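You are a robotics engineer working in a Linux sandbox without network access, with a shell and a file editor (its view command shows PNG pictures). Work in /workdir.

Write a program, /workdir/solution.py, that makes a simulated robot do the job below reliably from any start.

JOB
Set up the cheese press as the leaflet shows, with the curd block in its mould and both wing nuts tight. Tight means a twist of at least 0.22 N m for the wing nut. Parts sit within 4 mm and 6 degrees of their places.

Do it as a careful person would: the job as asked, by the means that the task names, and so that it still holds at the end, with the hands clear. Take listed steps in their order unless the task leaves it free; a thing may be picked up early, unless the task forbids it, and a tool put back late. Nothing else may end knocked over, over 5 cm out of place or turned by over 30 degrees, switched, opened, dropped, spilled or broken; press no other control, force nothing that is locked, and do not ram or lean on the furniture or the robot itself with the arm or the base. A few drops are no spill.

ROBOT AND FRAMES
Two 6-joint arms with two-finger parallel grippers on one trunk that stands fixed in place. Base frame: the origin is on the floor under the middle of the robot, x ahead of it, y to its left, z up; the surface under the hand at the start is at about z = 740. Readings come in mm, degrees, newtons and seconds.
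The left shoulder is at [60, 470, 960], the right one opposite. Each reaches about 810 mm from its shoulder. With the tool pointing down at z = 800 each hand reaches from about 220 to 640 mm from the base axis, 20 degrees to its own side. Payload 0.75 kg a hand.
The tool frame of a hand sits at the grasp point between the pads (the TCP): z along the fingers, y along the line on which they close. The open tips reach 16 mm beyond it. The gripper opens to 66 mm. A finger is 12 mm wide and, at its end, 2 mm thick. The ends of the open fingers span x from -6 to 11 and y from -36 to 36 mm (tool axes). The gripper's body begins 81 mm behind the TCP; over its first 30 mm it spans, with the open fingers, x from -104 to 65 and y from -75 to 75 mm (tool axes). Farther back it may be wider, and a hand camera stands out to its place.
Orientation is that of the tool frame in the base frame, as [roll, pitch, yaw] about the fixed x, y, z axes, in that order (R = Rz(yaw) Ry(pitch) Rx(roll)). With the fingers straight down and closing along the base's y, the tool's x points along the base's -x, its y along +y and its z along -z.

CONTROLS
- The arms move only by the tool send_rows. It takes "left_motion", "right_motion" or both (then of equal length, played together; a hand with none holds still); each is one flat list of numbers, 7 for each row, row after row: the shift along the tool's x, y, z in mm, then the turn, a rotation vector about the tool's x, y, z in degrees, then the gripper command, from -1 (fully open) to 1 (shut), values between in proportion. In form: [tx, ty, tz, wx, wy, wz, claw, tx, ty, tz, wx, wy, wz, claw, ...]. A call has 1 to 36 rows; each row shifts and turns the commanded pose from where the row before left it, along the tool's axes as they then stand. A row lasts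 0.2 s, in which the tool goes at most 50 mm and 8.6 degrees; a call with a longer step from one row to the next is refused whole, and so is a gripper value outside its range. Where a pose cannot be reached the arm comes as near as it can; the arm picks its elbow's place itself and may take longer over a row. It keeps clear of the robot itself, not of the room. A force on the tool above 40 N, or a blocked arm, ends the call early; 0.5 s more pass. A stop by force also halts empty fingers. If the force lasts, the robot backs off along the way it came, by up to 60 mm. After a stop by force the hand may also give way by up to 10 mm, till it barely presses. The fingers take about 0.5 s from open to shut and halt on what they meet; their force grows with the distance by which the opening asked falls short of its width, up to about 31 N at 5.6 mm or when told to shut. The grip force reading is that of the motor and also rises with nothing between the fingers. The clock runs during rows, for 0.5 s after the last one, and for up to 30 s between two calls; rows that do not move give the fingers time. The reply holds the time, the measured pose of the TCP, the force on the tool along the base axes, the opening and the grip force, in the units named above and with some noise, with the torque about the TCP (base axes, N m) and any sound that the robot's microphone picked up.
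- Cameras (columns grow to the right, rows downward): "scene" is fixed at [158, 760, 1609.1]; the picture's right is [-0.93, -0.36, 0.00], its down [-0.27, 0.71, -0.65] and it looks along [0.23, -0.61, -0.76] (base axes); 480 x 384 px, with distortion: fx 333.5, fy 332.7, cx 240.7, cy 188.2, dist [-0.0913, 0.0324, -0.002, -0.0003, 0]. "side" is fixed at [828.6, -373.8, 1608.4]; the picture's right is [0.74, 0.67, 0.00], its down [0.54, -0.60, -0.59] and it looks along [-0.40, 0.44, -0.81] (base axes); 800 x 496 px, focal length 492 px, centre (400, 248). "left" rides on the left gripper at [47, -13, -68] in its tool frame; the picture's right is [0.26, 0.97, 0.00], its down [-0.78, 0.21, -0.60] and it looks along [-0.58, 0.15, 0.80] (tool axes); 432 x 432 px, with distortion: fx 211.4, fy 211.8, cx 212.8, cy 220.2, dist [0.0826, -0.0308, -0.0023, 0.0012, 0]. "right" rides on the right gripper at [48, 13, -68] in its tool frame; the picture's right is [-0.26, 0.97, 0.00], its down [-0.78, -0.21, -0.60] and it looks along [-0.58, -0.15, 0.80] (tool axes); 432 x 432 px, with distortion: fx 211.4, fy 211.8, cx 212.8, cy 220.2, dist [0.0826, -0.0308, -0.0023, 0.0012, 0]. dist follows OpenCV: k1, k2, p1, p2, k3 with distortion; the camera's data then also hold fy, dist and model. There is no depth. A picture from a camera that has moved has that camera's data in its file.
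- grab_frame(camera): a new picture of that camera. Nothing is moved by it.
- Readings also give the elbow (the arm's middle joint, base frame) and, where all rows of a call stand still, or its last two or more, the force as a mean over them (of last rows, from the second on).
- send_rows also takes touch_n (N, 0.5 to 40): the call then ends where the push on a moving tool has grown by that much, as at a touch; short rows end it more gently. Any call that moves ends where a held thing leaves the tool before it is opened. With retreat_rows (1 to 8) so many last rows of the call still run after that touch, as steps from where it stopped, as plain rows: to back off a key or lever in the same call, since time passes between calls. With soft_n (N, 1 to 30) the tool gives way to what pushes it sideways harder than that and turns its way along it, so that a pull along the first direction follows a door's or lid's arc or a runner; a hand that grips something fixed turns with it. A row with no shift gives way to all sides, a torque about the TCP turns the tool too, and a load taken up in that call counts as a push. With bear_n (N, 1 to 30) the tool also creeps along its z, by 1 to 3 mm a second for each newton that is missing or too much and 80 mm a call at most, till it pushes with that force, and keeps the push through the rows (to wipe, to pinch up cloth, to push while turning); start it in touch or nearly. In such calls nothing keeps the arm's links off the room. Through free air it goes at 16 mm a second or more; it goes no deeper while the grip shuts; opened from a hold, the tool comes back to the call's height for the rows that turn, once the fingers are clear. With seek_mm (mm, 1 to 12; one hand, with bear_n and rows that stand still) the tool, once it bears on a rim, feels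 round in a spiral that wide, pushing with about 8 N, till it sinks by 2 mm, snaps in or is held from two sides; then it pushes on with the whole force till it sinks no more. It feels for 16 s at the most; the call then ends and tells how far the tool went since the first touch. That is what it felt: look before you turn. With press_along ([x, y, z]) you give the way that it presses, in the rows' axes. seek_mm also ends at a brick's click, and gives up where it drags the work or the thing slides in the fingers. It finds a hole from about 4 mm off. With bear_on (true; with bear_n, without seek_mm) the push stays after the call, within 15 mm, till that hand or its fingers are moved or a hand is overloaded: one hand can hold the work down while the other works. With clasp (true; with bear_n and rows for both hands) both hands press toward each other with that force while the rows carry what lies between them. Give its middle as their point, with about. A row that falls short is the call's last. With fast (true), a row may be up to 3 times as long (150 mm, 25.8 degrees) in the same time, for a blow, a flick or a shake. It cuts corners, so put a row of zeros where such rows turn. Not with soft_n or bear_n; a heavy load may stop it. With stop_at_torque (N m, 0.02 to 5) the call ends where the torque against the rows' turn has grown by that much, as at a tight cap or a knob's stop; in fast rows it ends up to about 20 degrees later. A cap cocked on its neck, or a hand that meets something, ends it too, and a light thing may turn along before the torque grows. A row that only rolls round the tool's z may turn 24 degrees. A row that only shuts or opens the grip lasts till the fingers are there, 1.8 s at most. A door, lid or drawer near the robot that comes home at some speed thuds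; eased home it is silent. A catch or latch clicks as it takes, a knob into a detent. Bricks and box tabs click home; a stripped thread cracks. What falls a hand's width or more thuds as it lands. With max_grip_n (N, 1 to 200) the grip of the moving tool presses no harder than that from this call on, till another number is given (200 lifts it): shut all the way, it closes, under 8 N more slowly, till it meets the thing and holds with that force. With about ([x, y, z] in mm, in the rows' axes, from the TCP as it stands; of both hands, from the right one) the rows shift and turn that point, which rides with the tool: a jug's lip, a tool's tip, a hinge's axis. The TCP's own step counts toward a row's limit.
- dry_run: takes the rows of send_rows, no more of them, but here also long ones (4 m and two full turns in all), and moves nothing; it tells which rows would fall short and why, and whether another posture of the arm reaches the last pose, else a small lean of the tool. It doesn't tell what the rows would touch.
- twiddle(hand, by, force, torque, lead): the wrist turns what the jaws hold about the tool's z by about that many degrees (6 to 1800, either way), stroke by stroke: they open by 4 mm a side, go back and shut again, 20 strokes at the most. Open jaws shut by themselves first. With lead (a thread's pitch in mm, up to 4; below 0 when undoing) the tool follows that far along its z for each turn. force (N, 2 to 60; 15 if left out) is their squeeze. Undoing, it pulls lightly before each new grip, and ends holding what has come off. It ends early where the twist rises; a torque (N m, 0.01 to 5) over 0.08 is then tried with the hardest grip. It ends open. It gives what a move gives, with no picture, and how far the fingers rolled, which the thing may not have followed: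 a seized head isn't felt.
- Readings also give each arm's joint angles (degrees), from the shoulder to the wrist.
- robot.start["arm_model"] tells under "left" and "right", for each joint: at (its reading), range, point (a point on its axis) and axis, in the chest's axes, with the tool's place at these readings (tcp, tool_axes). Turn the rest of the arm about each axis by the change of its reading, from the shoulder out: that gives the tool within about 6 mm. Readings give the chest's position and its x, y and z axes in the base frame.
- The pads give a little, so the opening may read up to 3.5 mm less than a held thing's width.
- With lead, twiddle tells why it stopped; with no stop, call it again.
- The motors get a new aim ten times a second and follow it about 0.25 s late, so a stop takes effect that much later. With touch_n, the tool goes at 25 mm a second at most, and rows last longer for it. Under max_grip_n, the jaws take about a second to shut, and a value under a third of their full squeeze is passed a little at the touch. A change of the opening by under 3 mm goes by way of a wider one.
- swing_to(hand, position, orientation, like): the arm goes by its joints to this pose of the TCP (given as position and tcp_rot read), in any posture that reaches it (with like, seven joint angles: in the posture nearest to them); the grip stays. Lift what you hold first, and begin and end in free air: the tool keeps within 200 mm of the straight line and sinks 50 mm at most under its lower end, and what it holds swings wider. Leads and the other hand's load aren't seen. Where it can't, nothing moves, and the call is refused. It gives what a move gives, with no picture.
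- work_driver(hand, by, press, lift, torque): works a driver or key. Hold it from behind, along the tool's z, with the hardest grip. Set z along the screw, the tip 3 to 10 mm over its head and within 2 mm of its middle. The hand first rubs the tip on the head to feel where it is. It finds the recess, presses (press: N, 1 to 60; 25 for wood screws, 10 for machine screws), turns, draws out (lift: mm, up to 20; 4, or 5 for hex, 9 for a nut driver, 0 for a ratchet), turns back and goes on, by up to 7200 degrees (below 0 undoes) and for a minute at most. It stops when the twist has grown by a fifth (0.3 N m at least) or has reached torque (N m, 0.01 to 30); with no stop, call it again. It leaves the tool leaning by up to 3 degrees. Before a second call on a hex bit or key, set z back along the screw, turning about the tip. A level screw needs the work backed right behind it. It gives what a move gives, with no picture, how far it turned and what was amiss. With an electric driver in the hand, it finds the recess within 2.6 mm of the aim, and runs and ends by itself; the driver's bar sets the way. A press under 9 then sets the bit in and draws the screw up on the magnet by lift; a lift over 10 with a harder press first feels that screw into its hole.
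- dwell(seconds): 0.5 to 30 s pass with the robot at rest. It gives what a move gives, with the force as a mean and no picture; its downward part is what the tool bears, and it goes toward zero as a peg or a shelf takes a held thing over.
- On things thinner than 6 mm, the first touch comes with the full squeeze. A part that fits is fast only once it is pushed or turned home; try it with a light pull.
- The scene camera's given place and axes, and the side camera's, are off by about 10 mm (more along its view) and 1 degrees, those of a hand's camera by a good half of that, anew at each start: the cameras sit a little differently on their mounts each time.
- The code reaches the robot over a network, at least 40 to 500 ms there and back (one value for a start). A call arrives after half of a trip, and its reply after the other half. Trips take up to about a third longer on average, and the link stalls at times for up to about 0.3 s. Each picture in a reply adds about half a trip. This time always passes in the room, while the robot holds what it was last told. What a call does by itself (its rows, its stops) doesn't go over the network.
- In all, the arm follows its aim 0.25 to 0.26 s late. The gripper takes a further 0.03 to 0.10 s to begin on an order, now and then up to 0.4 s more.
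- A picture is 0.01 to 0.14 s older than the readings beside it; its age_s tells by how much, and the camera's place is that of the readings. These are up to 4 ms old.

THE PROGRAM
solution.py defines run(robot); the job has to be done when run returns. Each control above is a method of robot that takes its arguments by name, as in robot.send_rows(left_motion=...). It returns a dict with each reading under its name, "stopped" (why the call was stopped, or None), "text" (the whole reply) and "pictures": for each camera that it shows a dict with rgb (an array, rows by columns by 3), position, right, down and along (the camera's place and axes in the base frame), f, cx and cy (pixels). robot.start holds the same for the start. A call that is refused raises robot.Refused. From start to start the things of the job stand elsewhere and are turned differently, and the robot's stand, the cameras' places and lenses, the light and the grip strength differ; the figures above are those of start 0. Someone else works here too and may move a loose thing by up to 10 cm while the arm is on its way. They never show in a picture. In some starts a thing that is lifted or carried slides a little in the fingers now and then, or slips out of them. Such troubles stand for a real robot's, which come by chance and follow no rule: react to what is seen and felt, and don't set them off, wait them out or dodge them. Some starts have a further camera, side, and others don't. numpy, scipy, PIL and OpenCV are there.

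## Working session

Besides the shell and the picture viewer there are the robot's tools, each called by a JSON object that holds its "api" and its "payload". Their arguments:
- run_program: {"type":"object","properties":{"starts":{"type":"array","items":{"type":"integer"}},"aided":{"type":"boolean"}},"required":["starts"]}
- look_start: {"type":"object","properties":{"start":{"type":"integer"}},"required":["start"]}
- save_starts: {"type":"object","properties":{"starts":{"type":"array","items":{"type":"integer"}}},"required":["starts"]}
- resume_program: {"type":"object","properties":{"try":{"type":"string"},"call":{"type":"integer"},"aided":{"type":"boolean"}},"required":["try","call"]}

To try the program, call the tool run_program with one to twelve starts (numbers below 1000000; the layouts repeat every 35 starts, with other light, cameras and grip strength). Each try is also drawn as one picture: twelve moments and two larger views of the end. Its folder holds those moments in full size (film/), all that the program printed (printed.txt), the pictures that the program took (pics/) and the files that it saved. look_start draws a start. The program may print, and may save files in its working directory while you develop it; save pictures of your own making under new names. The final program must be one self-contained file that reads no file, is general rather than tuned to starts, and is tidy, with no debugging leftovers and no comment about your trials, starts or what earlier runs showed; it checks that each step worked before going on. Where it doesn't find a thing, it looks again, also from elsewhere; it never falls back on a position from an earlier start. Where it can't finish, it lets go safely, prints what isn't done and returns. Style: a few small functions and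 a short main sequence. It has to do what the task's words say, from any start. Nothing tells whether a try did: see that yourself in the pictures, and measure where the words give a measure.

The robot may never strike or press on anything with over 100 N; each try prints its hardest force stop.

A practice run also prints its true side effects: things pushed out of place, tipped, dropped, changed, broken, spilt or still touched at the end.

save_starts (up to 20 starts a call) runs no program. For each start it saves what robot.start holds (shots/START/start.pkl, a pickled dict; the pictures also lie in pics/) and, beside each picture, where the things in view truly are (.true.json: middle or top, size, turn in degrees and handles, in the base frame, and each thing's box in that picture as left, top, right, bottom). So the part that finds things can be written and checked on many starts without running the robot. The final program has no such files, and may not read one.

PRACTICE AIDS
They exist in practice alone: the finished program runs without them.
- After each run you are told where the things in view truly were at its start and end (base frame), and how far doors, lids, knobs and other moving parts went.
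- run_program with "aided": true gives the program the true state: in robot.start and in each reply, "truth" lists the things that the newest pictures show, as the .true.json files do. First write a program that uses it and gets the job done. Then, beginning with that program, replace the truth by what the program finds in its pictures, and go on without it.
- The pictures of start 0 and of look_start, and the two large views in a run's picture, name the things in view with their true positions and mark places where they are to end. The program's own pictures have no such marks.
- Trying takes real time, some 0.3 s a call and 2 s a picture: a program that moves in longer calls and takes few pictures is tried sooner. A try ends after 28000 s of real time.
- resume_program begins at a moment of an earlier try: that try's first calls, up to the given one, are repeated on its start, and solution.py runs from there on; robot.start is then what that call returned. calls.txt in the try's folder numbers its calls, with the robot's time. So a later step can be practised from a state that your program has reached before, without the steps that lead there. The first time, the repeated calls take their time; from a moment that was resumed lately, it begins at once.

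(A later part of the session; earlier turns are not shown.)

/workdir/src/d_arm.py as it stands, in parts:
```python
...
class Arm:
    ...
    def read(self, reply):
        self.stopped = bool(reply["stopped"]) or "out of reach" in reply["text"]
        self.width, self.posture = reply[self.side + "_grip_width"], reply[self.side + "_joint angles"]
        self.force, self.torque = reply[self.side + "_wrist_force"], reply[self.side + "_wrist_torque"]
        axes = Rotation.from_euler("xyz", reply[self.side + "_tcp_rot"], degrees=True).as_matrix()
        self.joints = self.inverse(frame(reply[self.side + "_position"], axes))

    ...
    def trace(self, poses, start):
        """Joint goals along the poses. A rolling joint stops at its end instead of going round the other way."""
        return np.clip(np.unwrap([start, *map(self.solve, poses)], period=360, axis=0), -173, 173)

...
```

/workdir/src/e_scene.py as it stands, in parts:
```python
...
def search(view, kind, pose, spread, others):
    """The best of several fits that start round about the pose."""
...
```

{"api": "run_program", "payload": {"starts": [70,72,74,77,82,89], "aided": true}}

```text
start 70: the program ran to its end; ended at 1144 s after 764 calls; force stops 0; side effects: none; picture: runs/035_start70/film.png
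truly, at the start (base frame, mm): press base middle [501.0, 44.0, 827.0], turned 8.0 degrees; drain grid middle [525.0, 228.0, 746.0], turned -131.0 degrees; cheese mould middle [450.0, 363.0, 765.0], turned 28.0 degrees; curd block middle [459.0, 534.0, 772.0], turned 130.0 degrees; press block middle [301.0, -108.0, 760.0], turned -159.0 degrees; cross bar middle [376.0, -235.0, 749.0], turned -2.0 degrees; spacer sleeve middle [551.0, -316.0, 750.0], turned 72.0 degrees; spacer sleeve middle [250.0, 99.0, 750.0], turned -51.0 degrees; wing nut middle [332.0, 134.0, 752.0], turned -102.0 degrees; wing nut middle [548.0, -208.0, 752.0], turned 49.0 degrees
truly, at the end (base frame, mm): press base middle [333.0, -58.0, 827.0], turned -54.0 degrees; drain grid middle [334.0, -58.0, 781.0], turned 126.0 degrees; cheese mould middle [334.0, -58.0, 812.0], turned -55.0 degrees; curd block middle [335.0, -56.0, 807.0], turned -54.0 degrees; press block middle [334.0, -57.0, 847.0], turned -55.0 degrees; cross bar middle [332.0, -58.0, 876.0], turned 126.0 degrees; spacer sleeve middle [383.0, -129.0, 895.0], turned -16.0 degrees; spacer sleeve middle [281.0, 14.0, 895.0], turned -168.0 degrees; wing nut middle [281.0, 14.0, 917.0], turned 168.0 degrees; wing nut middle [384.0, -130.0, 917.0], turned -150.0 degrees; curd board middle [533.0, 516.0, 746.0], turned -76.0 degrees
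Trying again: the curd has shifted in the fingers.
The press is set up.

start 72: the program ran to its end; ended at 1366 s after 773 calls; force stops 0; side effects: none; picture: runs/035_start72/film.png
truly, at the start (base frame, mm): press base middle [480.0, 20.0, 827.0], turned -90.0 degrees; drain grid middle [553.0, 245.0, 746.0], turned -71.0 degrees; cheese mould middle [440.0, 251.0, 765.0], turned -78.0 degrees; curd block middle [333.0, 207.0, 760.0], turned -42.0 degrees; press block middle [354.0, -337.0, 760.0], turned -14.0 degrees; cross bar middle [340.0, -181.0, 749.0], turned 23.0 degrees; spacer sleeve middle [634.0, -334.0, 750.0], turned -97.0 degrees; spacer sleeve middle [330.0, -70.0, 750.0], turned 72.0 degrees; wing nut middle [609.0, 53.0, 752.0], turned -171.0 degrees; wing nut middle [515.0, -265.0, 752.0], turned -113.0 degrees; curd board middle [470.0, 370.0, 746.0], turned -90.0 degrees
truly, at the end (base frame, mm): press base middle [332.0, -50.0, 827.0], turned -53.0 degrees; drain grid middle [333.0, -51.0, 781.0], turned -53.0 degrees; cheese mould middle [332.0, -49.0, 812.0], turned -53.0 degrees; curd block middle [332.0, -49.0, 807.0], turned -53.0 degrees; press block middle [333.0, -48.0, 847.0], turned 127.0 degrees; cross bar middle [331.0, -50.0, 876.0], turned -53.0 degrees; spacer sleeve middle [278.0, 20.0, 895.0], turned -32.0 degrees; spacer sleeve middle [385.0, -121.0, 895.0], turned -135.0 degrees; wing nut middle [278.0, 20.0, 917.0], turned 164.0 degrees; wing nut middle [385.0, -120.0, 917.0], turned -128.0 degrees; curd board middle [470.0, 370.0, 746.0], turned -90.0 degrees
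Trying again: the curd has shifted in the fingers.
The press is set up.

start 74: the program ran to its end; ended at 1253 s after 763 calls; force stops 0; side effects: none; picture: runs/035_start74/film.png
truly, at the start (base frame, mm): press base middle [480.0, -18.0, 827.0], turned -90.0 degrees; drain grid middle [305.0, 23.0, 746.0], turned -117.0 degrees; cheese mould middle [423.0, 225.0, 765.0], turned 166.0 degrees; curd block middle [494.0, 482.0, 767.0], turned 1.0 degrees; press block middle [476.0, -233.0, 760.0], turned 49.0 degrees; cross bar middle [602.0, -1.0, 749.0], turned -86.0 degrees; spacer sleeve middle [284.0, -150.0, 750.0], turned -58.0 degrees; spacer sleeve middle [606.0, -325.0, 750.0], turned -2.0 degrees; wing nut middle [489.0, -363.0, 752.0], turned 24.0 degrees; wing nut middle [328.0, -307.0, 752.0], turned 166.0 degrees; curd board middle [550.0, 407.0, 746.0], turned -102.0 degrees
truly, at the end (base frame, mm): press base middle [336.0, -49.0, 827.0], turned -51.0 degrees; drain grid middle [336.0, -50.0, 781.0], turned -51.0 degrees; cheese mould middle [337.0, -49.0, 812.0], turned -51.0 degrees; curd block middle [336.0, -49.0, 807.0], turned 129.0 degrees; press block middle [337.0, -48.0, 847.0], turned 129.0 degrees; cross bar middle [337.0, -49.0, 876.0], turned 129.0 degrees; spacer sleeve middle [280.0, 19.0, 895.0], turned 161.0 degrees; spacer sleeve middle [392.0, -117.0, 895.0], turned -128.0 degrees; wing nut middle [281.0, 19.0, 917.0], turned 113.0 degrees; wing nut middle [392.0, -117.0, 917.0], turned -132.0 degrees; curd board middle [550.0, 407.0, 746.0], turned -102.0 degrees
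Trying again: the nut has moved.
The press is set up.

start 77: the program ran to its end; ended at 1446 s after 875 calls; force stops 0; side effects: none; picture: runs/035_start77/film.png
truly, at the start (base frame, mm): press base middle [496.0, 85.0, 827.0], turned -94.0 degrees; drain grid middle [534.0, 346.0, 746.0], turned 164.0 degrees; cheese mould middle [395.0, 318.0, 765.0], turned 28.0 degrees; curd block middle [536.0, 288.0, 768.0], turned 30.0 degrees; press block middle [530.0, -289.0, 760.0], turned 14.0 degrees; cross bar middle [705.0, -195.0, 749.0], turned 91.0 degrees; spacer sleeve middle [408.0, -87.0, 750.0], turned 23.0 degrees; spacer sleeve middle [462.0, -164.0, 750.0], turned 89.0 degrees; wing nut middle [346.0, 199.0, 752.0], turned -3.0 degrees; wing nut middle [395.0, -190.0, 752.0], turned 66.0 degrees; leaflet middle [720.0, 193.0, 873.0], turned -86.0 degrees; curd board middle [470.0, 470.0, 746.0], turned -90.0 degrees
truly, at the end (base frame, mm): press base middle [347.0, -51.0, 827.0], turned -54.0 degrees; drain grid middle [346.0, -51.0, 781.0], turned 126.0 degrees; cheese mould middle [347.0, -52.0, 812.0], turned 126.0 degrees; curd block middle [346.0, -52.0, 807.0], turned -54.0 degrees; press block middle [348.0, -52.0, 847.0], turned 126.0 degrees; cross bar middle [347.0, -51.0, 876.0], turned 126.0 degrees; spacer sleeve middle [295.0, 20.0, 895.0], turned -65.0 degrees; spacer sleeve middle [399.0, -122.0, 895.0], turned -166.0 degrees; wing nut middle [295.0, 20.0, 917.0], turned 158.0 degrees; wing nut middle [400.0, -122.0, 917.0], turned -144.0 degrees; curd board middle [470.0, 470.0, 746.0], turned -90.0 degrees
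Trying again: the curd has moved.
Trying again: the bar does not show where it was.
Trying again: the bar is too far for this grip.
The press is set up.

start 82: the program ran to its end; ended at 1185 s after 810 calls; force stops 0; side effects: none; picture: runs/035_start82/film.png
truly, at the start (base frame, mm): press base middle [338.0, -15.0, 827.0], turned -174.0 degrees; drain grid middle [510.0, 151.0, 746.0], turned -70.0 degrees; cheese mould middle [339.0, 142.0, 765.0], turned 19.0 degrees; curd block middle [502.0, 334.0, 768.0], turned 75.0 degrees; press block middle [603.0, -59.0, 760.0], turned 89.0 degrees; cross bar middle [674.0, -306.0, 749.0], turned -47.0 degrees; spacer sleeve middle [372.0, -189.0, 750.0], turned -82.0 degrees; spacer sleeve middle [402.0, -254.0, 750.0], turned -150.0 degrees; wing nut middle [426.0, -381.0, 752.0], turned 128.0 degrees; wing nut middle [509.0, -221.0, 752.0], turned 56.0 degrees
truly, at the end (base frame, mm): press base middle [346.0, -43.0, 827.0], turned 126.0 degrees; drain grid middle [347.0, -43.0, 781.0], turned -54.0 degrees; cheese mould middle [346.0, -43.0, 812.0], turned 126.0 degrees; curd block middle [348.0, -43.0, 807.0], turned 127.0 degrees; press block middle [348.0, -44.0, 847.0], turned -55.0 degrees; cross bar middle [345.0, -42.0, 876.0], turned -54.0 degrees; spacer sleeve middle [294.0, 28.0, 895.0], turned -105.0 degrees; spacer sleeve middle [397.0, -114.0, 895.0], turned 96.0 degrees; wing nut middle [398.0, -114.0, 917.0], turned 50.0 degrees; wing nut middle [294.0, 29.0, 917.0], turned 106.0 degrees
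Trying again: the grid has moved.
The press is set up.

start 89: the program ran to its end; ended at 1975 s after 1196 calls; force stops 0; side effects: none; picture: runs/035_start89/film.png
truly, at the start (base frame, mm): press base middle [580.0, 120.0, 827.0], turned -90.0 degrees; drain grid middle [611.0, 346.0, 746.0], turned -168.0 degrees; cheese mould middle [336.0, 286.0, 765.0], turned -66.0 degrees; curd block middle [650.0, 366.0, 772.0], turned -154.0 degrees; press block middle [401.0, 90.0, 760.0], turned -124.0 degrees; cross bar middle [720.0, -172.0, 749.0], turned -43.0 degrees; spacer sleeve middle [422.0, -127.0, 750.0], turned -150.0 degrees; spacer sleeve middle [454.0, -232.0, 750.0], turned -54.0 degrees; wing nut middle [576.0, -202.0, 752.0], turned -73.0 degrees; wing nut middle [700.0, 211.0, 752.0], turned -103.0 degrees; curd board middle [570.0, 470.0, 746.0], turned -90.0 degrees
truly, at the end (base frame, mm): press base middle [350.0, -49.0, 827.0], turned -55.0 degrees; drain grid middle [350.0, -48.0, 781.0], turned 125.0 degrees; cheese mould middle [350.0, -49.0, 812.0], turned 125.0 degrees; curd block middle [350.0, -51.0, 807.0], turned -54.0 degrees; press block middle [352.0, -49.0, 847.0], turned -55.0 degrees; cross bar middle [350.0, -48.0, 876.0], turned 125.0 degrees; spacer sleeve middle [299.0, 23.0, 895.0], turned -79.0 degrees; spacer sleeve middle [399.0, -122.0, 895.0], turned 141.0 degrees; wing nut middle [400.0, -121.0, 917.0], turned -136.0 degrees; wing nut middle [300.0, 23.0, 917.0], turned -23.0 degrees; curd board middle [570.0, 470.0, 746.0], turned -90.0 degrees
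Trying again: the nut does not go in.
Trying again: the nut does not go in.
The press is set up.
```

```bash
cd /workdir; for s in 70 72; do echo == $s; grep -B12 -A8 "shifted" runs/035_start$s/trace.txt | cut -c1-170; done; echo == 89; awk '/persist run_down/{f=1} f' runs/035_start89/trace.txt | grep -v "start j6\|sunk" | cut -c1-170 | head -90
```

```text
== 70
 223   pick curd(456,538,750|128 t7) L10 c2.5 ->(336,-57,787|-54 t0)
 225    see curd [-2.6 1.4 0.5 5.8 1.0 2.3] q0.64 sh0.99 
 230    sunk [-1.0 1.1 0.7] F [0.4 -0.3 1.5]
 232   insert
 235    held [0.8 0.6 2.4 0.5 -0.7 0.3] w 45.8 q0.56 true[-5.4 -2.3 136.0] y0 t1 err[2.9 0.3 -1.1]
 235    see base [0.0 -0.2 0.1 -0.1 0.0 -0.1] q0.41 sh0.20 true[-5.4 -2.3 136.0] y0 t1 err[2.7 0.3 -1.2]
 237    held [0.1 0.0 -0.2 0.2 -0.5 0.0] w 45.8 q0.55 true[-4.9 3.5 106.0] y0 t1 err[2.5 -0.4 -1.0]
 237    see base [-0.7 0.4 -0.5 0.2 -0.1 0.1] q0.45 sh0.24 true[-4.9 3.5 106.0] y0 t1 err[3.4 -0.3 -0.5]
 238    sunk [1.1 1.8 -2.1] F [0.6 -0.6 -0.2]
 245    trimmed [1.0 0.6 -6.2]
 248    sunk [2.8 -1.7 0.6] F [1.8 -5.3 4.0]
 249    held [-9.6 -0.1 2.6 -0.5 19.9 -0.5] w 45.6 q0.56 true[-3.2 2.4 81.0] y-1 t19 err[3.3 -0.0 -0.3]
 249    !! Mishap the curd has shifted in the fingers 
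 250   put_down
 260    sunk [4.1 -1.4 0.8] F [-4.4 4.6 16.7]
 264    see curd [-0.2 9.2 -2.3 -0.1 2.9 0.1] q0.74 sh0.54 
 266   relocate base(336,-55,739|-54 t0)
 269    see base [-0.2 -1.6 1.3 -0.5 -0.6 -0.0] q0.53 sh0.47 
 269    at base(334,-56,740|-54 t1) [333.8 -55.1 827.5] {((333.0, -58.0, 827.0), -54.0, 0)}
 272   see base [1.0 1.4 -0.3 0.3 0.7 -0.0] q0.57 sh0.40 
 272   pick curd(284,228,738|-93 t3) L10 c2.4 ->(334,-56,787|-54 t1)
== 72
 231   pick curd(338,210,738|139 t3) L10 c2.5 ->(338,-49,787|-52 t1)
 233    see curd [0.7 -0.1 1.4 -1.6 0.9 -0.8] q0.68 sh1.00 
 237    sunk [-0.1 -0.4 0.8] F [-0.7 -0.1 1.0]
 239   insert
 241    held [-0.5 -0.1 1.6 -0.2 -0.6 0.4] w 46.0 q0.59 true[4.8 1.3 131.0] y0 t1 err[-1.0 -0.1 -0.2]
 241    see base [0.3 0.2 0.0 0.0 -0.0 -0.0] q0.49 sh0.12 true[4.8 1.3 131.0] y0 t1 err[-1.2 -0.3 -0.2]
 243    held [-0.1 -0.2 0.6 0.3 1.4 0.7] w 46.0 q0.52 true[2.6 1.7 113.0] y-1 t1 err[-1.9 -0.0 0.7]
 243    see base [0.1 -0.1 0.1 -0.0 -0.0 0.0] q0.54 sh0.13 true[2.6 1.7 113.0] y-1 t1 err[-1.8 0.0 0.6]
 244    sunk [-1.6 0.6 -4.0] F [2.5 -5.3 0.2]
 246    trimmed [-0.0 -0.1 -4.1]
 251    sunk [3.1 -2.4 0.7] F [1.4 -4.2 3.2]
 252    held [-10.9 -0.4 5.4 0.7 19.5 -1.0] w 45.8 q0.41 true[2.4 -1.8 82.0] y-1 t18 err[-0.7 0.9 1.4]
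 252    !! Mishap the curd has shifted in the fingers 
 253   put_down
 261    sunk [3.2 0.1 4.9] F [-6.4 4.8 14.2]
 265    see curd [1.4 1.1 0.7 0.2 3.4 0.3] q0.73 sh0.53 
 267   relocate base(338,-48,740|128 t1)
 270    see base [1.6 0.7 0.9 0.6 -0.1 0.1] q0.61 sh0.67 
 270    at base(336,-47,740|128 t0) [336.5 -47.6 828.0] {((332.0, -51.0, 827.0), -52.0, 0)}
 273   see base [-1.7 -0.8 -0.8 -0.5 0.2 -0.1] q0.72 sh0.40 
 273   pick curd(395,171,741|3 t3) L10 c2.4 ->(336,-47,787|-52 t0)
== 89
 581  persist run_down -1 1900
 583   see base [1.2 5.4 -0.7 0.7 -0.2 0.1] q0.51 sh0.50 
 583   pick nut(573,-197,740|107 t0) R0 c0.4 ->(395,-117,908|-174 t0)
 586    see nut [-2.2 0.6 -0.2 0.1 0.1 -0.3] q0.65 sh1.00 
 597   insert
 600    held [-1.1 -0.2 3.2 -0.7 0.4 0.8] w 17.0 q0.80 true[88.0 1.9 216.0] y62 t0 err[-0.5 -1.6 0.3]
 600    see base [-0.2 -0.2 0.1 0.0 0.0 0.0] q0.52 sh0.43 true[88.0 1.9 216.0] y62 t0 err[-0.4 -1.3 0.2]
 602    held [0.1 -0.0 -0.1 -0.0 1.5 -0.2] w 17.0 q0.81 true[87.2 2.4 193.0] y61 t0 err[-0.2 -1.6 0.2]
 602    see base [-0.1 -0.7 -0.0 0.1 -0.0 -0.1] q0.58 sh0.41 true[87.2 2.4 193.0] y61 t0 err[-0.0 -0.4 0.2]
 611    trimmed [0.0 -0.1 -3.5]
 611    start_thread
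 616       move j6 165.5 [393.8 -119.5 929.2] F[0.7 -1.5 -5.1] M0.00 lag -0.3 w16.9
 617       move j6 165.5 [393.7 -119.5 929.2] F[0.3 -0.3 -11.1] M-0.04 lag -0.3 w16.9
 618       move j6 165.6 [393.9 -119.6 929.0] F[1.4 -0.7 10.1] M-0.03 lag 0.0 w16.9
 620   straddle
 623    NUT nut [0.9 0.8 -0.7 0.0 0.0 2.4] q0.65 sh1.00 
 629   roll 437 j6 164.7 [395.3 -116.7 923.1] F[-0.8 0.4 0.9] M0.06 lag 0.3 w25.9
 629   straddle
 633   roll 617 j6 164.6 [395.4 -116.2 922.3] F[0.7 0.8 1.2] M0.02 lag 0.2 w26.1
 633   straddle
 637   roll 796 j6 164.3 [395.2 -116.6 922.2] F[-1.5 -0.9 -0.6] M0.03 lag 0.4 w26.5
 637   straddle
 641   roll 976 j6 164.2 [395.6 -116.9 920.8] F[0.8 0.8 0.8] M0.04 lag 0.4 w26.1
 641   straddle
 645   roll 1157 j6 164.3 [395.2 -116.5 920.5] F[2.5 2.4 2.0] M0.04 lag 0.6 w26.4
 645   straddle
 649   roll 1337 j6 164.5 [394.8 -115.6 920.5] F[1.7 2.0 1.0] M0.02 lag 0.3 w26.3
 649   straddle
 653   roll 1517 j6 164.5 [395.1 -116.9 920.9] F[-2.5 -0.8 -0.4] M0.02 lag 0.4 w26.2
 653   straddle
 657   roll 1697 j6 164.2 [394.9 -116.5 921.0] F[0.7 1.9 0.8] M0.08 lag 0.8 w26.4
 657   straddle
 662   roll 1878 j6 164.8 [395.1 -116.7 920.9] F[-2.4 -2.5 -0.8] M0.01 lag 0.4 w26.4
 662   straddle
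 667   roll 2057 j6 164.6 [395.5 -116.8 919.3] F[2.4 3.5 1.3] M-0.02 lag 0.6 w26.0
 668  persist run_down 1
 668   pick nut(691,217,740|76 t0) L30 c10.0 ->(510,320,740|-18 t0)
 671    see nut [-1.8 1.2 -0.6 0.0 -0.2 1.9] q0.76 sh1.00 
 682   put_down
 694    see nut [1.4 0.7 0.1 0.1 -0.3 -0.3] q0.66 sh1.00 
 696   see base [0.8 0.5 -0.9 -0.5 -0.0 0.1] q0.65 sh0.25 
 696   pick nut(514,319,740|-19 t0) L0 c0.3 ->(294,27,907|66 t1)
 698    see nut [-1.8 -1.1 -0.1 0.1 0.6 -0.5] q0.66 sh1.00 
 709   insert
 711    held [-2.2 -0.1 1.7 -0.2 2.2 0.4] w 17.1 q0.71 true[-85.8 -2.2 214.0] y-60 t2 err[0.9 -1.4 1.3]
 711    see base [-0.2 0.1 0.2 -0.0 0.0 -0.0] q0.63 sh0.28 true[-85.8 -2.2 214.0] y-60 t2 err[1.0 -1.7 1.1]
 713    held [-0.2 -0.0 0.2 0.0 0.4 0.1] w 17.1 q0.73 true[-87.3 2.6 191.0] y-60 t1 err[1.5 -1.8 1.1]
 713    see base [0.1 -0.3 -0.4 -0.0 -0.0 -0.0] q0.65 sh0.23 true[-87.3 2.6 191.0] y-60 t1 err[1.5 -1.5 1.5]
 720    trimmed [-0.4 -0.2 -2.7]
 720    start_thread
 725       move j6 165.7 [294.3 21.7 932.6] F[0.3 -0.7 -1.9] M0.02 lag -0.3 w17.1
 726       move j6 165.5 [294.4 21.6 932.9] F[0.1 -2.1 -1.8] M-0.01 lag -0.2 w17.1
 727       move j6 165.6 [295.0 21.1 935.7] F[1.1 -0.8 -3.1] M0.01 lag -0.2 w17.1
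 728       move j6 165.5 [294.7 21.3 936.7] F[1.0 -2.5 -1.6] M0.02 lag -0.2 w17.1
 729       move j6 165.6 [294.7 21.9 938.4] F[1.1 -1.5 -2.1] M0.00 lag -0.2 w17.1
 729    start_thread FAILED
 732    held [-0.1 -0.1 0.5 0.2 0.4 0.1] w 17.1 q0.74 true[-85.3 7.2 185.0] y0 t1 err[2.1 0.5 2.4]
 732    see base [-1.5 1.2 0.2 0.1 -0.1 -0.2] q0.42 sh0.21 true[-85.3 7.2 185.0] y0 t1 err[3.8 -0.8 2.2]
 740    trimmed [0.3 -1.8 -1.6]
 740    start_thread
 745       move j6 166.8 [306.3 26.8 935.4] F[-0.1 -0.5 -2.0] M0.00 lag -0.2 w17.1
 746       move j6 166.7 [306.5 27.0 936.5] F[1.2 0.6 -1.9] M-0.03 lag -0.1 w17.1
 747       move j6 166.8 [307.0 27.7 937.2] F[0.8 -1.1 -1.5] M0.02 lag -0.2 w17.1
 747    start_thread FAILED
 750    held [0.3 -0.0 0.1 0.1 -1.4 -0.3] w 17.1 q0.72 true[-85.9 6.4 187.0] y0 t2 err[3.3 -1.3 2.6]
 750    see base [-0.3 0.2 -0.1 0.1 0.0 0.1] q0.44 sh0.19 true[-85.9 6.4 187.0] y0 t2 err[3.4 -1.1 2.6]
 758    trimmed [-0.4 -0.3 -0.3]
 758    start_thread
 763       move j6 166.2 [299.2 31.6 931.8] F[1.4 -3.9 -1.4] M0.01 lag 0.2 w17.1
 764       move j6 166.2 [299.8 31.0 934.5] F[0.5 -0.6 -2.9] M-0.02 lag 0.2 w17.1
 765       move j6 166.2 [299.9 30.5 937.6] F[1.0 -1.0 -2.6] M0.01 lag 0.2 w17.1
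 765    start_thread FAILED
 768    held [0.0 0.1 -0.1 0.1 0.1 -0.1] w 17.1 q0.70 true[-87.8 5.3 190.0] y0 t1 err[4.2 -1.2 1.9]
 768    see base [-0.2 0.1 -0.2 0.1 0.0 0.1] q0.45 sh0.20 true[-87.8 5.3 190.0] y0 t1 err[4.4 -0.9 2.1]
 775    trimmed [-0.2 0.2 -1.5]
 775    start_thread
 780       move j6 166.7 [301.1 34.2 933.0] F[0.9 -1.6 -1.6] M-0.01 lag -0.3 w17.1
 781       move j6 166.7 [301.3 33.7 934.5] F[0.1 -1.0 -1.9] M0.05 lag -0.3 w17.1
 782       move j6 166.6 [301.6 33.0 938.3] F[0.1 -2.1 -1.9] M0.01 lag -0.3 w17.1
 782    start_thread FAILED
 785    held [-0.1 -0.0 0.2 -0.0 -0.2 -0.0] w 17.1 q0.71 true[-86.7 7.0 189.0] y0 t1 err[3.7 -1.0 1.9]
 785    see base [0.2 0.0 -0.1 0.1 0.1 -0.0] q0.45 sh0.19 true[-86.7 7.0 189.0] y0 t1 err[3.3 -0.8 2.0]
 789    trimmed [0.0 -0.4 0.4]
 789    start_thread
 794       move j6 166.3 [295.1 24.5 936.1] F[2.7 -3.6 -1.0] M-0.02 lag 0.1 w17.1
 795       move j6 166.3 [294.4 25.8 939.0] F[0.0 -1.1 -2.3] M0.03 lag 0.1 w17.1
 795    start_thread FAILED
 798    held [0.3 0.1 -0.2 -0.1 -0.2 -0.1] w 17.1 q0.70 true[-87.0 4.8 189.0] y0 t1 err[3.7 -0.4 2.0]
 798    see base [0.0 0.2 -0.1 0.1 0.0 0.0] q0.45 sh0.19 true[-87.0 4.8 189.0] y0 t1 err[3.6 -0.3 2.1]
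 806    trimmed [0.3 0.4 -1.2]
```

```bash
cd /workdir; awk '$1>806' runs/035_start89/trace.txt | grep -v "start j6\|sunk\|move j6\|straddle\|roll \|tight j6\| start_thread$" | cut -c1-170 | head -80; awk '$1>=712 && $1<=742' runs/035_start89/trace.txt | grep "start j6\|sunk"
```

```text
 813    start_thread FAILED
 814    !! Mishap the nut does not go in 
 815   put_down
 829    see nut [-0.4 3.1 -0.0 -0.3 -0.2 -0.7] q0.62 sh1.00 
 831   relocate base(348,-42,741|-54 t0)
 834    see base [2.5 -5.6 0.5 -0.6 -0.4 0.1] q0.42 sh0.64 
 834    at base(345,-47,741|-54 t1) [345.0 -46.6 828.7] {((350.0, -49.0, 827.0), -55.0, 0)}
 837   see base [-0.5 4.0 0.5 0.4 0.2 -0.1] q0.53 sh0.26 
 837   pick nut(304,173,740|-52 t0) L0 c0.3 ->(293,25,905|66 t1)
 839    see nut [0.1 -0.0 0.1 -0.0 0.1 -0.1] q0.63 sh1.00 
 846   insert
 848    held [-0.5 -0.1 1.8 0.3 1.4 0.6] w 16.8 q0.71 true[-86.8 -0.2 213.0] y-60 t1 err[1.3 -1.5 0.8]
 848    see base [-0.1 0.3 0.2 -0.0 -0.1 0.0] q0.55 sh0.27 true[-86.8 -0.2 213.0] y-60 t1 err[1.7 -1.8 0.7]
 850    held [0.0 0.1 0.0 0.2 0.1 -0.0] w 16.8 q0.73 true[-88.5 0.9 188.0] y-60 t1 err[1.8 -1.3 0.5]
 850    see base [0.0 -0.3 -0.1 -0.0 0.0 0.1] q0.56 sh0.24 true[-88.5 0.9 188.0] y-60 t1 err[1.7 -0.9 0.7]
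 859    trimmed [0.6 0.2 -2.9]
 867    start_thread FAILED
 870    held [-0.2 -0.1 0.9 -0.4 -0.3 0.7] w 16.8 q0.71 true[-84.0 3.9 187.0] y1 t1 err[2.0 1.0 1.8]
 870    see base [-1.6 1.3 0.1 0.1 -0.1 -0.2] q0.44 sh0.21 true[-84.0 3.9 187.0] y1 t1 err[3.8 -0.4 1.7]
 878    trimmed [-0.4 1.9 -2.4]
 885    start_thread FAILED
 888    held [0.2 -0.1 0.1 0.4 -0.4 -0.5] w 16.8 q0.74 true[-89.2 5.1 188.0] y1 t1 err[4.0 -1.2 1.8]
 888    see base [-0.4 0.2 -0.2 0.1 -0.0 0.0] q0.48 sh0.19 true[-89.2 5.1 188.0] y1 t1 err[4.5 -1.1 1.9]
 891    trimmed [-0.1 -0.4 -2.6]
 898    start_thread FAILED
 901    held [-0.0 0.1 0.1 0.1 0.1 0.1] w 16.8 q0.73 true[-87.8 5.3 189.0] y0 t0 err[3.8 -1.0 1.9]
 901    see base [-0.1 0.2 -0.2 0.1 0.0 0.0] q0.47 sh0.20 true[-87.8 5.3 189.0] y0 t0 err[3.9 -0.9 2.0]
 912    trimmed [-0.2 -0.5 -2.5]
 918    start_thread FAILED
 921    held [-0.2 -0.1 0.2 -0.1 -0.0 0.1] w 16.8 q0.73 true[-89.5 6.5 189.0] y1 t1 err[5.1 -0.6 2.2]
 921    see base [0.1 -0.1 -0.2 0.1 0.1 0.0] q0.48 sh0.19 true[-89.5 6.5 189.0] y1 t1 err[4.8 -0.1 2.3]
 930    trimmed [0.0 -1.4 -2.1]
 937    start_thread FAILED
 940    held [0.4 0.1 -0.2 -0.1 -0.5 -0.2] w 16.8 q0.74 true[-86.8 3.4 191.0] y0 t1 err[3.7 -0.5 2.6]
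 940    see base [0.1 -0.0 -0.2 0.0 0.0 0.1] q0.47 sh0.22 true[-86.8 3.4 191.0] y0 t1 err[3.4 -0.2 2.7]
 951    trimmed [-0.8 0.4 -2.6]
 958    start_thread FAILED
 959    !! Mishap the nut does not go in 
 960   put_down
 974    see nut [-0.6 3.3 -0.1 -0.2 0.1 -0.5] q0.64 sh1.00 
 976   relocate base(348,-42,741|-54 t1)
 979    see base [2.3 -5.4 0.2 -0.6 -0.1 0.1] q0.46 sh0.64 
 979    at base(345,-47,741|-54 t0) [345.0 -46.7 828.6] {((350.0, -49.0, 827.0), -55.0, 0)}
 982   see base [-0.9 4.1 0.4 0.3 0.1 0.0] q0.52 sh0.26 
 982   pick nut(305,174,740|-51 t0) L0 c0.3 ->(293,25,905|66 t0)
 984    see nut [0.1 -0.3 -0.1 0.1 -0.2 0.1] q0.68 sh1.00 
1000    trimmed [1.8 -2.9 1.0]
1002   insert
1004    held [-0.5 -0.1 2.4 -0.2 2.2 0.5] w 17.0 q0.77 true[-85.2 -1.4 212.0] y-60 t1 err[1.9 -1.7 1.8]
1004    see base [0.2 -0.0 -0.0 0.0 -0.1 -0.0] q0.65 sh0.26 true[-85.2 -1.4 212.0] y-60 t1 err[1.8 -1.6 1.9]
1006    held [0.0 -0.0 0.0 -0.1 0.3 0.1] w 17.0 q0.75 true[-86.3 0.6 186.0] y-60 t2 err[1.6 -1.3 2.0]
1006    see base [0.1 -0.3 -0.0 -0.0 0.0 -0.0] q0.60 sh0.21 true[-86.3 0.6 186.0] y-60 t2 err[1.3 -1.2 2.0]
1011    trimmed [-0.1 0.1 -2.0]
1023    NUT nut [1.6 -0.5 -0.1 0.1 -0.1 -10.5] q0.75 sh1.00 
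1075   STOP left stopped in row 13 (left hand): the torque grew by the amount asked; the commanded pose is now the measured one
1076  persist tighten 1
1076   tighten
1080     aligned True [-0.1 0.7 -0.1 0.3 0.7 0.2] [0.3 -1.3 0.1 -0.4 -0.7 0.0]
1082     NUT nut [0.3 -1.2 -0.1 -0.1 0.0 -4.8] q0.80 sh0.95 
1102    STOP left stopped in row 2 (left hand): the held thing left the tool; the commanded pose is now the measured one
1104  persist tighten -1
1104   tighten
1106     aligned True [-0.2 0.1 0.1 0.2 -0.0 -0.1] [0.1 -0.8 -0.3 -0.1 0.1 0.1]
1110     NUT nut [-1.3 -1.3 0.3 0.1 -0.1 -5.8] q0.81 sh0.93 
1114    STOP right stopped in row 13 (right hand): the torque grew by the amount asked; the commanded pose is now the measured one
1118     aligned True [0.3 1.5 -0.7 -0.1 0.3 -0.3] [-0.3 -1.4 0.2 -0.0 -0.0 0.4]
1120     NUT nut [0.6 0.1 0.6 0.1 -0.0 -5.7] q0.80 sh0.93 
1151    STOP right stopped in row 2 (right hand): the held thing left the tool; the commanded pose is now the measured one
1153  persist tighten 1
1153   tighten
1156     aligned True [0.0 0.3 0.2 -0.0 0.2 -0.1] [-0.1 -0.8 -0.3 0.1 -0.1 -0.1]
1160     NUT nut [-0.2 0.2 -0.2 -0.2 0.0 -1.0] q0.78 sh0.95 
1174  persist tighten -1
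1174   tighten
1179     NUT nut [0.1 0.4 -1.9 0.1 -0.0 -0.2] q0.66 sh0.89 
1190    STOP right stopped in row 2 (right hand): the held thing left the tool; the commanded pose is now the measured one
1192  withdraw
1195   aligned True [-0.0 0.3 0.3 0.2 -0.1 -0.2] [-0.0 -0.6 -0.4 -0.0 0.1 0.1]
1196  cpu 140
 716    sunk [-0.7 -0.7 -0.5] F [0.3 0.0 0.9]
 722     sunk [1.1 -2.9 8.7] F [-2.9 3.0 17.6]
 724       start j6 165.7 [294.0 23.3 931.8] F[-2.7 2.8 5.0] M0.06 lag 0.3 w17.1
 733    sunk [1.2 -0.1 0.3] F [1.0 -2.0 1.0]
 742     sunk [1.3 -3.5 9.1] F [-0.3 0.9 15.2]
```

```bash
cd /workdir; cat dev/vm.py; python3 dev/vm.py 035_89:711,713,732,750,768,785 -z
```

```text
# vm.py run:n run:n ... [-z] [-m] : overlays (and masks) of traced pictures from several runs -> view/a.png
import sys; sys.path.insert(0,'dev')
from dv import *
ims=[]; opt=[a for a in sys.argv[1:] if a[0]=='-']; cache={}
for a in sys.argv[1:]:
    if a[0]=='-': continue
    r,n=a.split(':')
    if r not in cache: cache[r]=getviews(r)
    for k in n.split(','):
        d=cache[r][int(k)]; v=View(d); v.pose=d['pose']; v.blind=d['blind'].astype(np.float32)
        if '-m' in opt:
            m=v.mask(d['items'][0][0])>0; v.rgb=v.rgb.copy(); v.rgb[m]=(v.rgb[m]*.5+(0,0,127)).astype(np.uint8)
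        ims.append(draw(v,[(SHAPES[k],p,(0,255,0) if i==0 else (255,0,255)) for i,(k,p) in enumerate(d['items']) if '-n' not in opt],size=320 if '-s' in opt else 432,zoom='-z' in opt,label=a.split(':')[0]+':'+k,blind=False))
mosaic(ims,min(len(ims),4 if len(ims)!=6 else 3))
```

View /workdir/view/a.png

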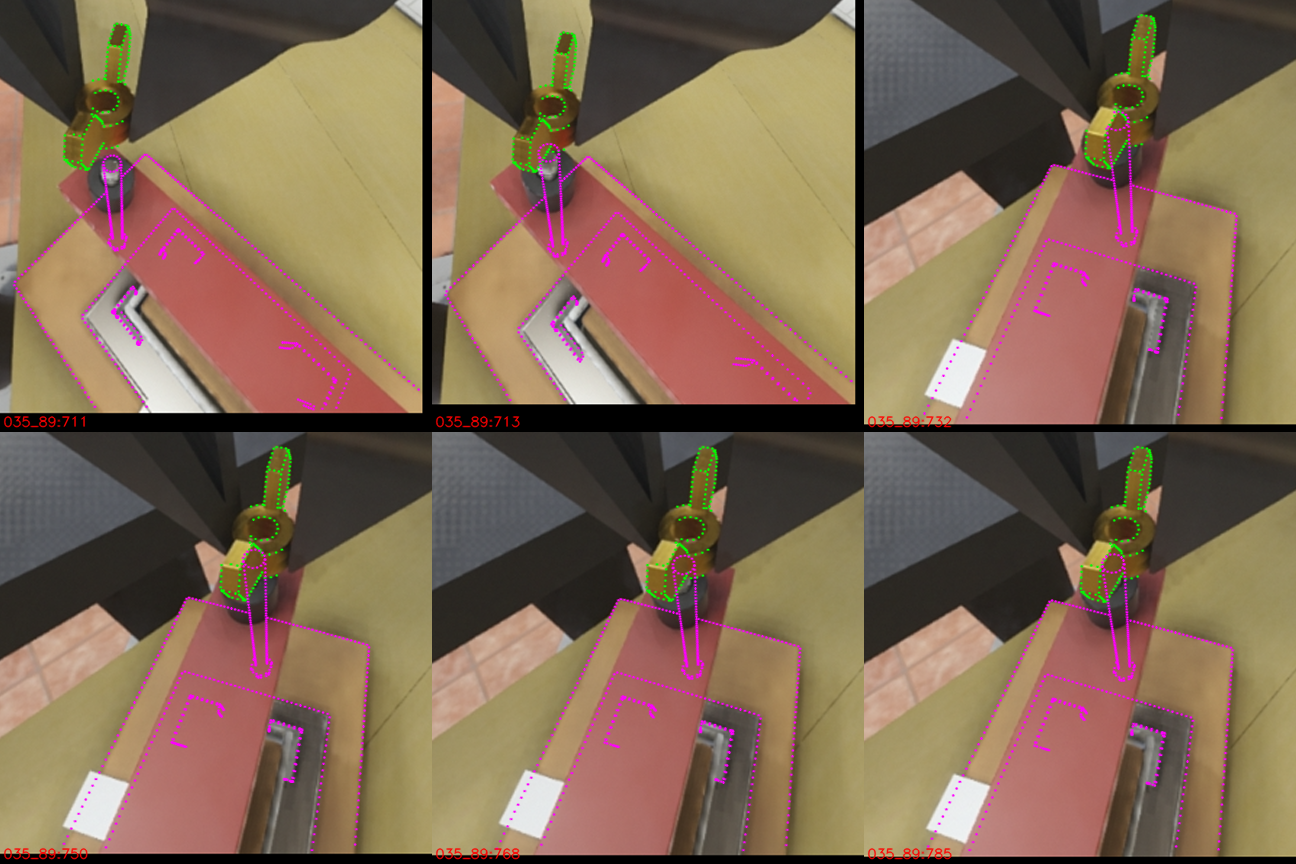

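```bash
cd /workdir; cat > dev/n3.py <<'EOF'
import re,glob,sys,numpy as np
V=lambda s:np.array([float(x) for x in s.split()])
for f in sorted(sum((glob.glob(f'/workdir/runs/{r}*/trace.txt') for r in sys.argv[1:]),[])):
    L=open(f).read().split('\n')
    for i,l in enumerate(L):
        if l.endswith(' start_thread'):
            b=[x for x in L[max(i-12,0):i] if 'see base' in x]; t=[x for x in L[i-3:i] if 'trimmed' in x]
            if not b or 'err[' not in b[-1]: continue
            e=V(re.search(r'err\[(.*?)\]',b[-1])[1]); side=float(re.search(r'true\[(\S+)',b[-1])[1])
            s=re.search(r'sunk \[(.*?)\] F \[(.*?)\]',L[i+1]); rest=[]
            for x in L[i+2:]:
                if 'j6' not in x or 'roll' in x: ok='FAILED' not in x; break
                rest.append(x)
            first=' insert' in '\n'.join(L[max(i-11,0):i])
            print(f.split('/')[-2],l.split()[0],'%+d'%side,'1st' if first else '   ','err',e,'sunk',s[1],'F',s[2].split()[2],'OK' if ok else 'FAIL')
EOF
python3 dev/n3.py 025 029 030 031 035 | grep -v "035_start89.*    err"
```

```text
025_start10 583 -89 1st err [1.  0.2 1. ] sunk 1.3 0.5 5.3 F 16.4 OK
025_start10 660 +86 1st err [-0.2  0.   0.9] sunk -1.1 0.2 6.3 F 9.1 OK
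025_start14 494 +91 1st err [-1.1 -0.1  0.6] sunk -0.5 0.6 6.1 F 18.7 OK
025_start14 572 -88 1st err [0.2 0.2 1.2] sunk -0.2 -0.1 6.2 F 10.8 OK
025_start15 660 -88 1st err [0.2 0.2 0. ] sunk 1.0 1.3 3.4 F 16.6 OK
025_start15 751 +82 1st err [ 0.8 -0.2  1.8] sunk -0.6 0.8 6.7 F 15.1 OK
025_start5 652 -84 1st err [-1.5 -3.1 -0.3] sunk 1.9 0.6 -0.5 F 13.6 OK
025_start5 742 +88 1st err [-1.   2.7  0.6] sunk 0.2 -1.7 6.2 F 16.6 OK
029_start41 460 +89 1st err [-0.6 -0.1 -0.2] sunk -0.0 0.1 4.9 F 14.4 OK
029_start41 541 -87 1st err [1.4 2.4 0.4] sunk 1.0 0.1 5.5 F 15.1 OK
029_start43 546 -92 1st err [ 1.1 -0.1  1.5] sunk 0.2 0.7 6.1 F 14.9 OK
029_start43 644 +84 1st err [ 1.   0.7 -0.2] sunk -0.7 0.3 4.7 F 14.9 OK
029_start44 391 -90 1st err [0.4 1.2 1.4] sunk 0.9 0.2 4.4 F 14.2 OK
029_start44 467 +84 1st err [ 0.4 -0.8  1.2] sunk 0.4 0.2 2.8 F 16.1 OK
035_start70 494 +90 1st err [-0.3 -0.3 -0.2] sunk -0.1 1.0 5.3 F 14.5 OK
035_start70 577 -87 1st err [-1.9 -1.7 -0.5] sunk -1.2 -1.0 2.8 F 14.3 OK
035_start72 476 -87 1st err [ 0.2 -0.4 -0.8] sunk 1.3 0.7 4.3 F 15.9 OK
035_start72 584 +87 1st err [-0.2  0.5  3.1] sunk -0.7 -0.5 7.9 F 14.2 OK
035_start74 465 -91 1st err [0.6 0.5 0.6] sunk 1.5 0.8 1.8 F 12.8 OK
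035_start74 568 +85 1st err [ 0.5 -0.4  1.2] sunk 1.5 1.3 2.2 F 12.0 OK
035_start77 593 -87 1st err [0.1 0.4 1.3] sunk 0.8 0.6 6.0 F 17.1 OK
035_start77 680 +87 1st err [ 1.8 -1.4  2.2] sunk 0.6 0.2 7.0 F 15.0 OK
035_start82 534 +87 1st err [-0.7 -0.7 -0.2] sunk 0.8 1.2 5.7 F 15.4 OK
035_start82 616 -86 1st err [-0.1  1.4  0.3] sunk 0.7 0.6 5.5 F 13.3 OK
035_start89 611 +87 1st err [-0.  -0.4  0.2] sunk 0.3 0.3 5.6 F 14.2 OK
035_start89 720 -87 1st err [ 1.5 -1.5  1.5] sunk 1.1 -2.9 8.7 F 17.6 FAIL
035_start89 859 -88 1st err [ 1.7 -0.9  0.7] sunk 1.6 -2.4 8.1 F 17.8 FAIL
035_start89 1011 -86 1st err [ 1.3 -1.2  2. ] sunk 0.8 -0.8 8.3 F 16.3 OK
```

```bash
cd /workdir; cat > dev/n4.py <<'EOF'
import re,glob,sys,numpy as np
kind=sys.argv[1]
for f in sorted(sum((glob.glob(f'/workdir/runs/{r}*/trace.txt') for r in sys.argv[2:]),[])):
    L=open(f).read().split('\n'); k=None
    for i,l in enumerate(L):
        if ' pick ' in l: k=l.split()[2].split('(')[0]; how=l.split()[4]
        if l.endswith(' insert') and k==kind:
            out=[]; seen=0
            for x in L[i+1:]:
                if 'see base' in x and 'err' in x and not seen: err=re.search(r'err\[(.*?)\]',x)[1]
                if 'trimmed' in x and not seen: seen=1; out.append('err[%s] trim'%err+x.split('trimmed')[1]); continue
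                if seen and 'sunk' in x: out.append(x.split('sunk ')[1].split(' F')[0])
                if seen and 'held' in x: out.append('| '+(re.search(r'true.*?t\d+',x) or [''])[0]); break
                if '!!' in x: out.append(x.split('!!')[1]); break
            print(f.split('/')[-2][:3]+'_'+f.split('/')[-2][9:],l.split()[0],how,*out)
EOF
for k in curd grid block; do echo $k; python3 dev/n4.py $k 029 030 031 034 035 | cut -c1-170; done
```

```text
curd
029_41 256 L0 err[1.3 0.5 -1.4] trim [-0.8 -0.6 -8.7] [-0.4 -1.3 0.3] | true[0.8 -2.1 77.0] y0 t0
029_42 381 L0 err[-0.4 0.6 -1.2] trim [-0.1 0.1 -10.8] [-0.6 0.5 -5.2] | true[1.4 0.2 73.0] y0 t1
029_43 265 L0 err[0.3 -0.0 -0.3] trim [-0.2 0.9 -2.9] [0.4 -0.1 0.2] | true[-0.6 -0.8 76.0] y0 t0
029_44 204 L0 err[-0.9 -0.4 -1.3] trim [0.1 0.4 -3.3] [-0.3 0.0 -0.7] | true[1.4 0.1 77.0] y1 t0
031_42 87 L0 err[-1.0 0.5 -1.6] trim [0.1 -0.4 11.9] [0.5 -0.2 -1.6] | true[0.0 0.0 72.0] y1 t1
031_42 133 L0 err[-10.7 2.0 12.7] trim [-0.9 0.5 -1.7] [-1.2 1.1 -0.4] | true[1.4 0.2 79.0] y-1 t0
035_70 232 L10 err[3.4 -0.3 -0.5] trim [1.0 0.6 -6.2] [2.8 -1.7 0.6] | true[-3.2 2.4 81.0] y-1 t19
035_70 287 L10 err[1.4 -0.5 -0.5] trim [-0.0 -0.0 -10.9] [1.0 0.9 -6.0] | true[-2.6 3.2 76.0] y0 t1
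035_72 239 L10 err[-1.8 0.0 0.6] trim [-0.0 -0.1 -4.1] [3.1 -2.4 0.7] | true[2.4 -1.8 82.0] y-1 t18
035_72 285 L10 err[-1.1 0.5 -0.4] trim [0.6 0.7 -7.8] [1.5 -1.1 0.3] | true[1.0 -2.0 81.0] y0 t1
035_74 175 L10 err[-0.4 -0.0 -0.6] trim [-0.9 0.7 -2.4] [-0.2 -1.5 0.3] | true[0.6 0.8 80.0] y0 t1
035_77 351 L10 err[-0.4 -0.6 1.0] trim [0.3 0.8 -3.6] [0.2 -0.8 0.2] | true[0.4 2.2 79.0] y0 t2
035_82 275 L10 err[-0.6 -0.1 -0.7] trim [0.4 0.2 -2.5] [1.1 -0.6 -0.4] | true[1.2 1.6 77.0] y0 t0
035_89 287 L10 err[-4.3 -0.7 -0.0] trim [-0.0 -0.5 -7.0] [0.1 -0.9 0.6] | true[2.2 -0.3 77.0] y0 t2
grid
029_39 114 L20 err[-1.1 -0.2 -1.4] trim [-0.0 0.5 -4.6] [1.6 -2.1 0.5] | true[-0.1 1.4 45.0] y0 t1
029_41 139 L20 err[0.5 -0.2 -1.5] trim [-0.6 -0.4 -3.4] [1.2 -1.4 1.9] | true[1.5 -1.3 45.0] y-1 t11
029_41 188 L20 err[1.2 0.1 -0.9] trim [0.0 -0.4 -2.9] [1.1 -0.4 -4.1] | true[0.7 -0.7 41.0] y0 t1
029_42 254 L20 err[-0.1 0.4 -1.3] trim [-0.0 0.1 -3.0] [1.4 -1.8 1.8] | true[-2.2 0.4 45.0] y-1 t11
029_42 318 L20 err[-1.3 0.2 -1.6] trim [-0.0 -0.4 -4.9] [0.4 -1.8 0.6] | true[-0.8 0.6 46.0] y0 t0
029_43 111 L20 err[0.2 0.5 -0.6] trim [-0.2 -1.0 -3.8] [-0.7 -2.6 1.9] | true[-1.6 1.3 44.0] y0 t10
029_43 202 L15 err[-0.2 0.2 -1.0] trim [0.5 1.0 -5.4] [-0.7 -0.5 0.4] | true[-0.8 0.6 46.0] y0 t1
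029_44 147 L20 err[-1.2 0.1 -0.8] trim [-0.2 -0.9 -3.2] [0.4 -2.2 -0.8] | true[-0.8 0.6 44.0] y0 t1
034_70 182 L20 err[0.8 -0.2 -0.9] trim [-0.2 -0.3 -1.9] [0.3 -3.2 1.3] | true[1.6 -1.2 44.0] y0 t10
035_70 161 L20 err[0.7 0.1 -1.1] trim [-0.3 0.4 -4.0] [0.4 -0.7 0.5] | true[-0.8 0.6 45.0] y0 t1
035_72 183 L20 err[-1.7 -0.7 -1.0] trim [0.2 0.2 -2.1] [2.2 -2.1 -0.6] | true[0.0 0.0 44.0] y0 t2
035_74 122 L20 err[-1.2 -0.7 -0.8] trim [0.2 -0.2 -0.8] [0.8 -2.5 -0.6] | true[-0.1 1.4 45.0] y0 t1
035_77 261 L20 err[-1.0 0.3 -1.4] trim [-0.2 -0.1 -2.1] [0.1 -1.5 0.1] | true[-0.8 0.6 45.0] y0 t1
035_82 196 L20 err[0.2 0.1 -1.3] trim [-0.1 -1.4 -3.1] [-0.1 -2.0 0.9] | true[0.8 -0.6 44.0] y0 t10
035_89 216 L20 err[0.3 0.4 -0.9] trim [0.4 0.1 -3.0] [0.1 -0.7 -0.1] | true[-1.4 -0.2 44.0] y0 t1
block
029_41 295 L10 err[0.7 -0.4 -0.4] trim [0.8 0.6 -6.5] [1.0 0.2 0.8] | true[0.0 -0.0 87.0] y0 t0
029_42 418 R0  Mishap the part has left the fingers 
029_43 303 R0 err[0.3 0.2 0.9] trim [-0.2 0.4 -0.7] [0.5 1.8 0.9] | true[0.9 -2.0 87.0] y1 t1
029_44 235 R0 err[-0.3 0.3 0.6] trim [-1.2 0.4 -4.9] [0.5 1.8 1.0] | true[1.7 -2.7 87.0] y1 t0
035_70 321 R0 err[0.2 -0.1 -0.4] trim [-0.5 0.0 -3.8] [2.4 3.1 0.7] | true[-1.3 3.4 87.0] y0 t0
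035_72 317 R0 err[0.1 -0.8 0.8] trim [-0.1 0.1 -3.0] [0.6 1.5 0.9] | true[0.8 -0.6 87.0] y0 t0
035_74 213 R0 err[-0.8 0.1 -0.1] trim [-0.6 0.6 -4.9] [1.3 1.4 0.8] | true[1.5 -1.3 87.0] y0 t0
035_77 391 R0 err[-0.5 1.2 -0.4] trim [0.3 0.3 -2.1] [0.3 -0.1 0.8] | true[-0.6 -0.8 87.0] y0 t1
035_82 324 R30 err[-2.5 -0.5 -3.7] trim [-0.1 -0.4 -4.5] [0.9 1.5 0.4] | true[2.0 1.0 90.0] y0 t2
035_89 318 L10 err[-2.6 -0.4 0.1] trim [-0.4 0.1 -4.7] [-0.2 0.3 0.9] | true[0.6 0.8 87.0] y0 t0
```

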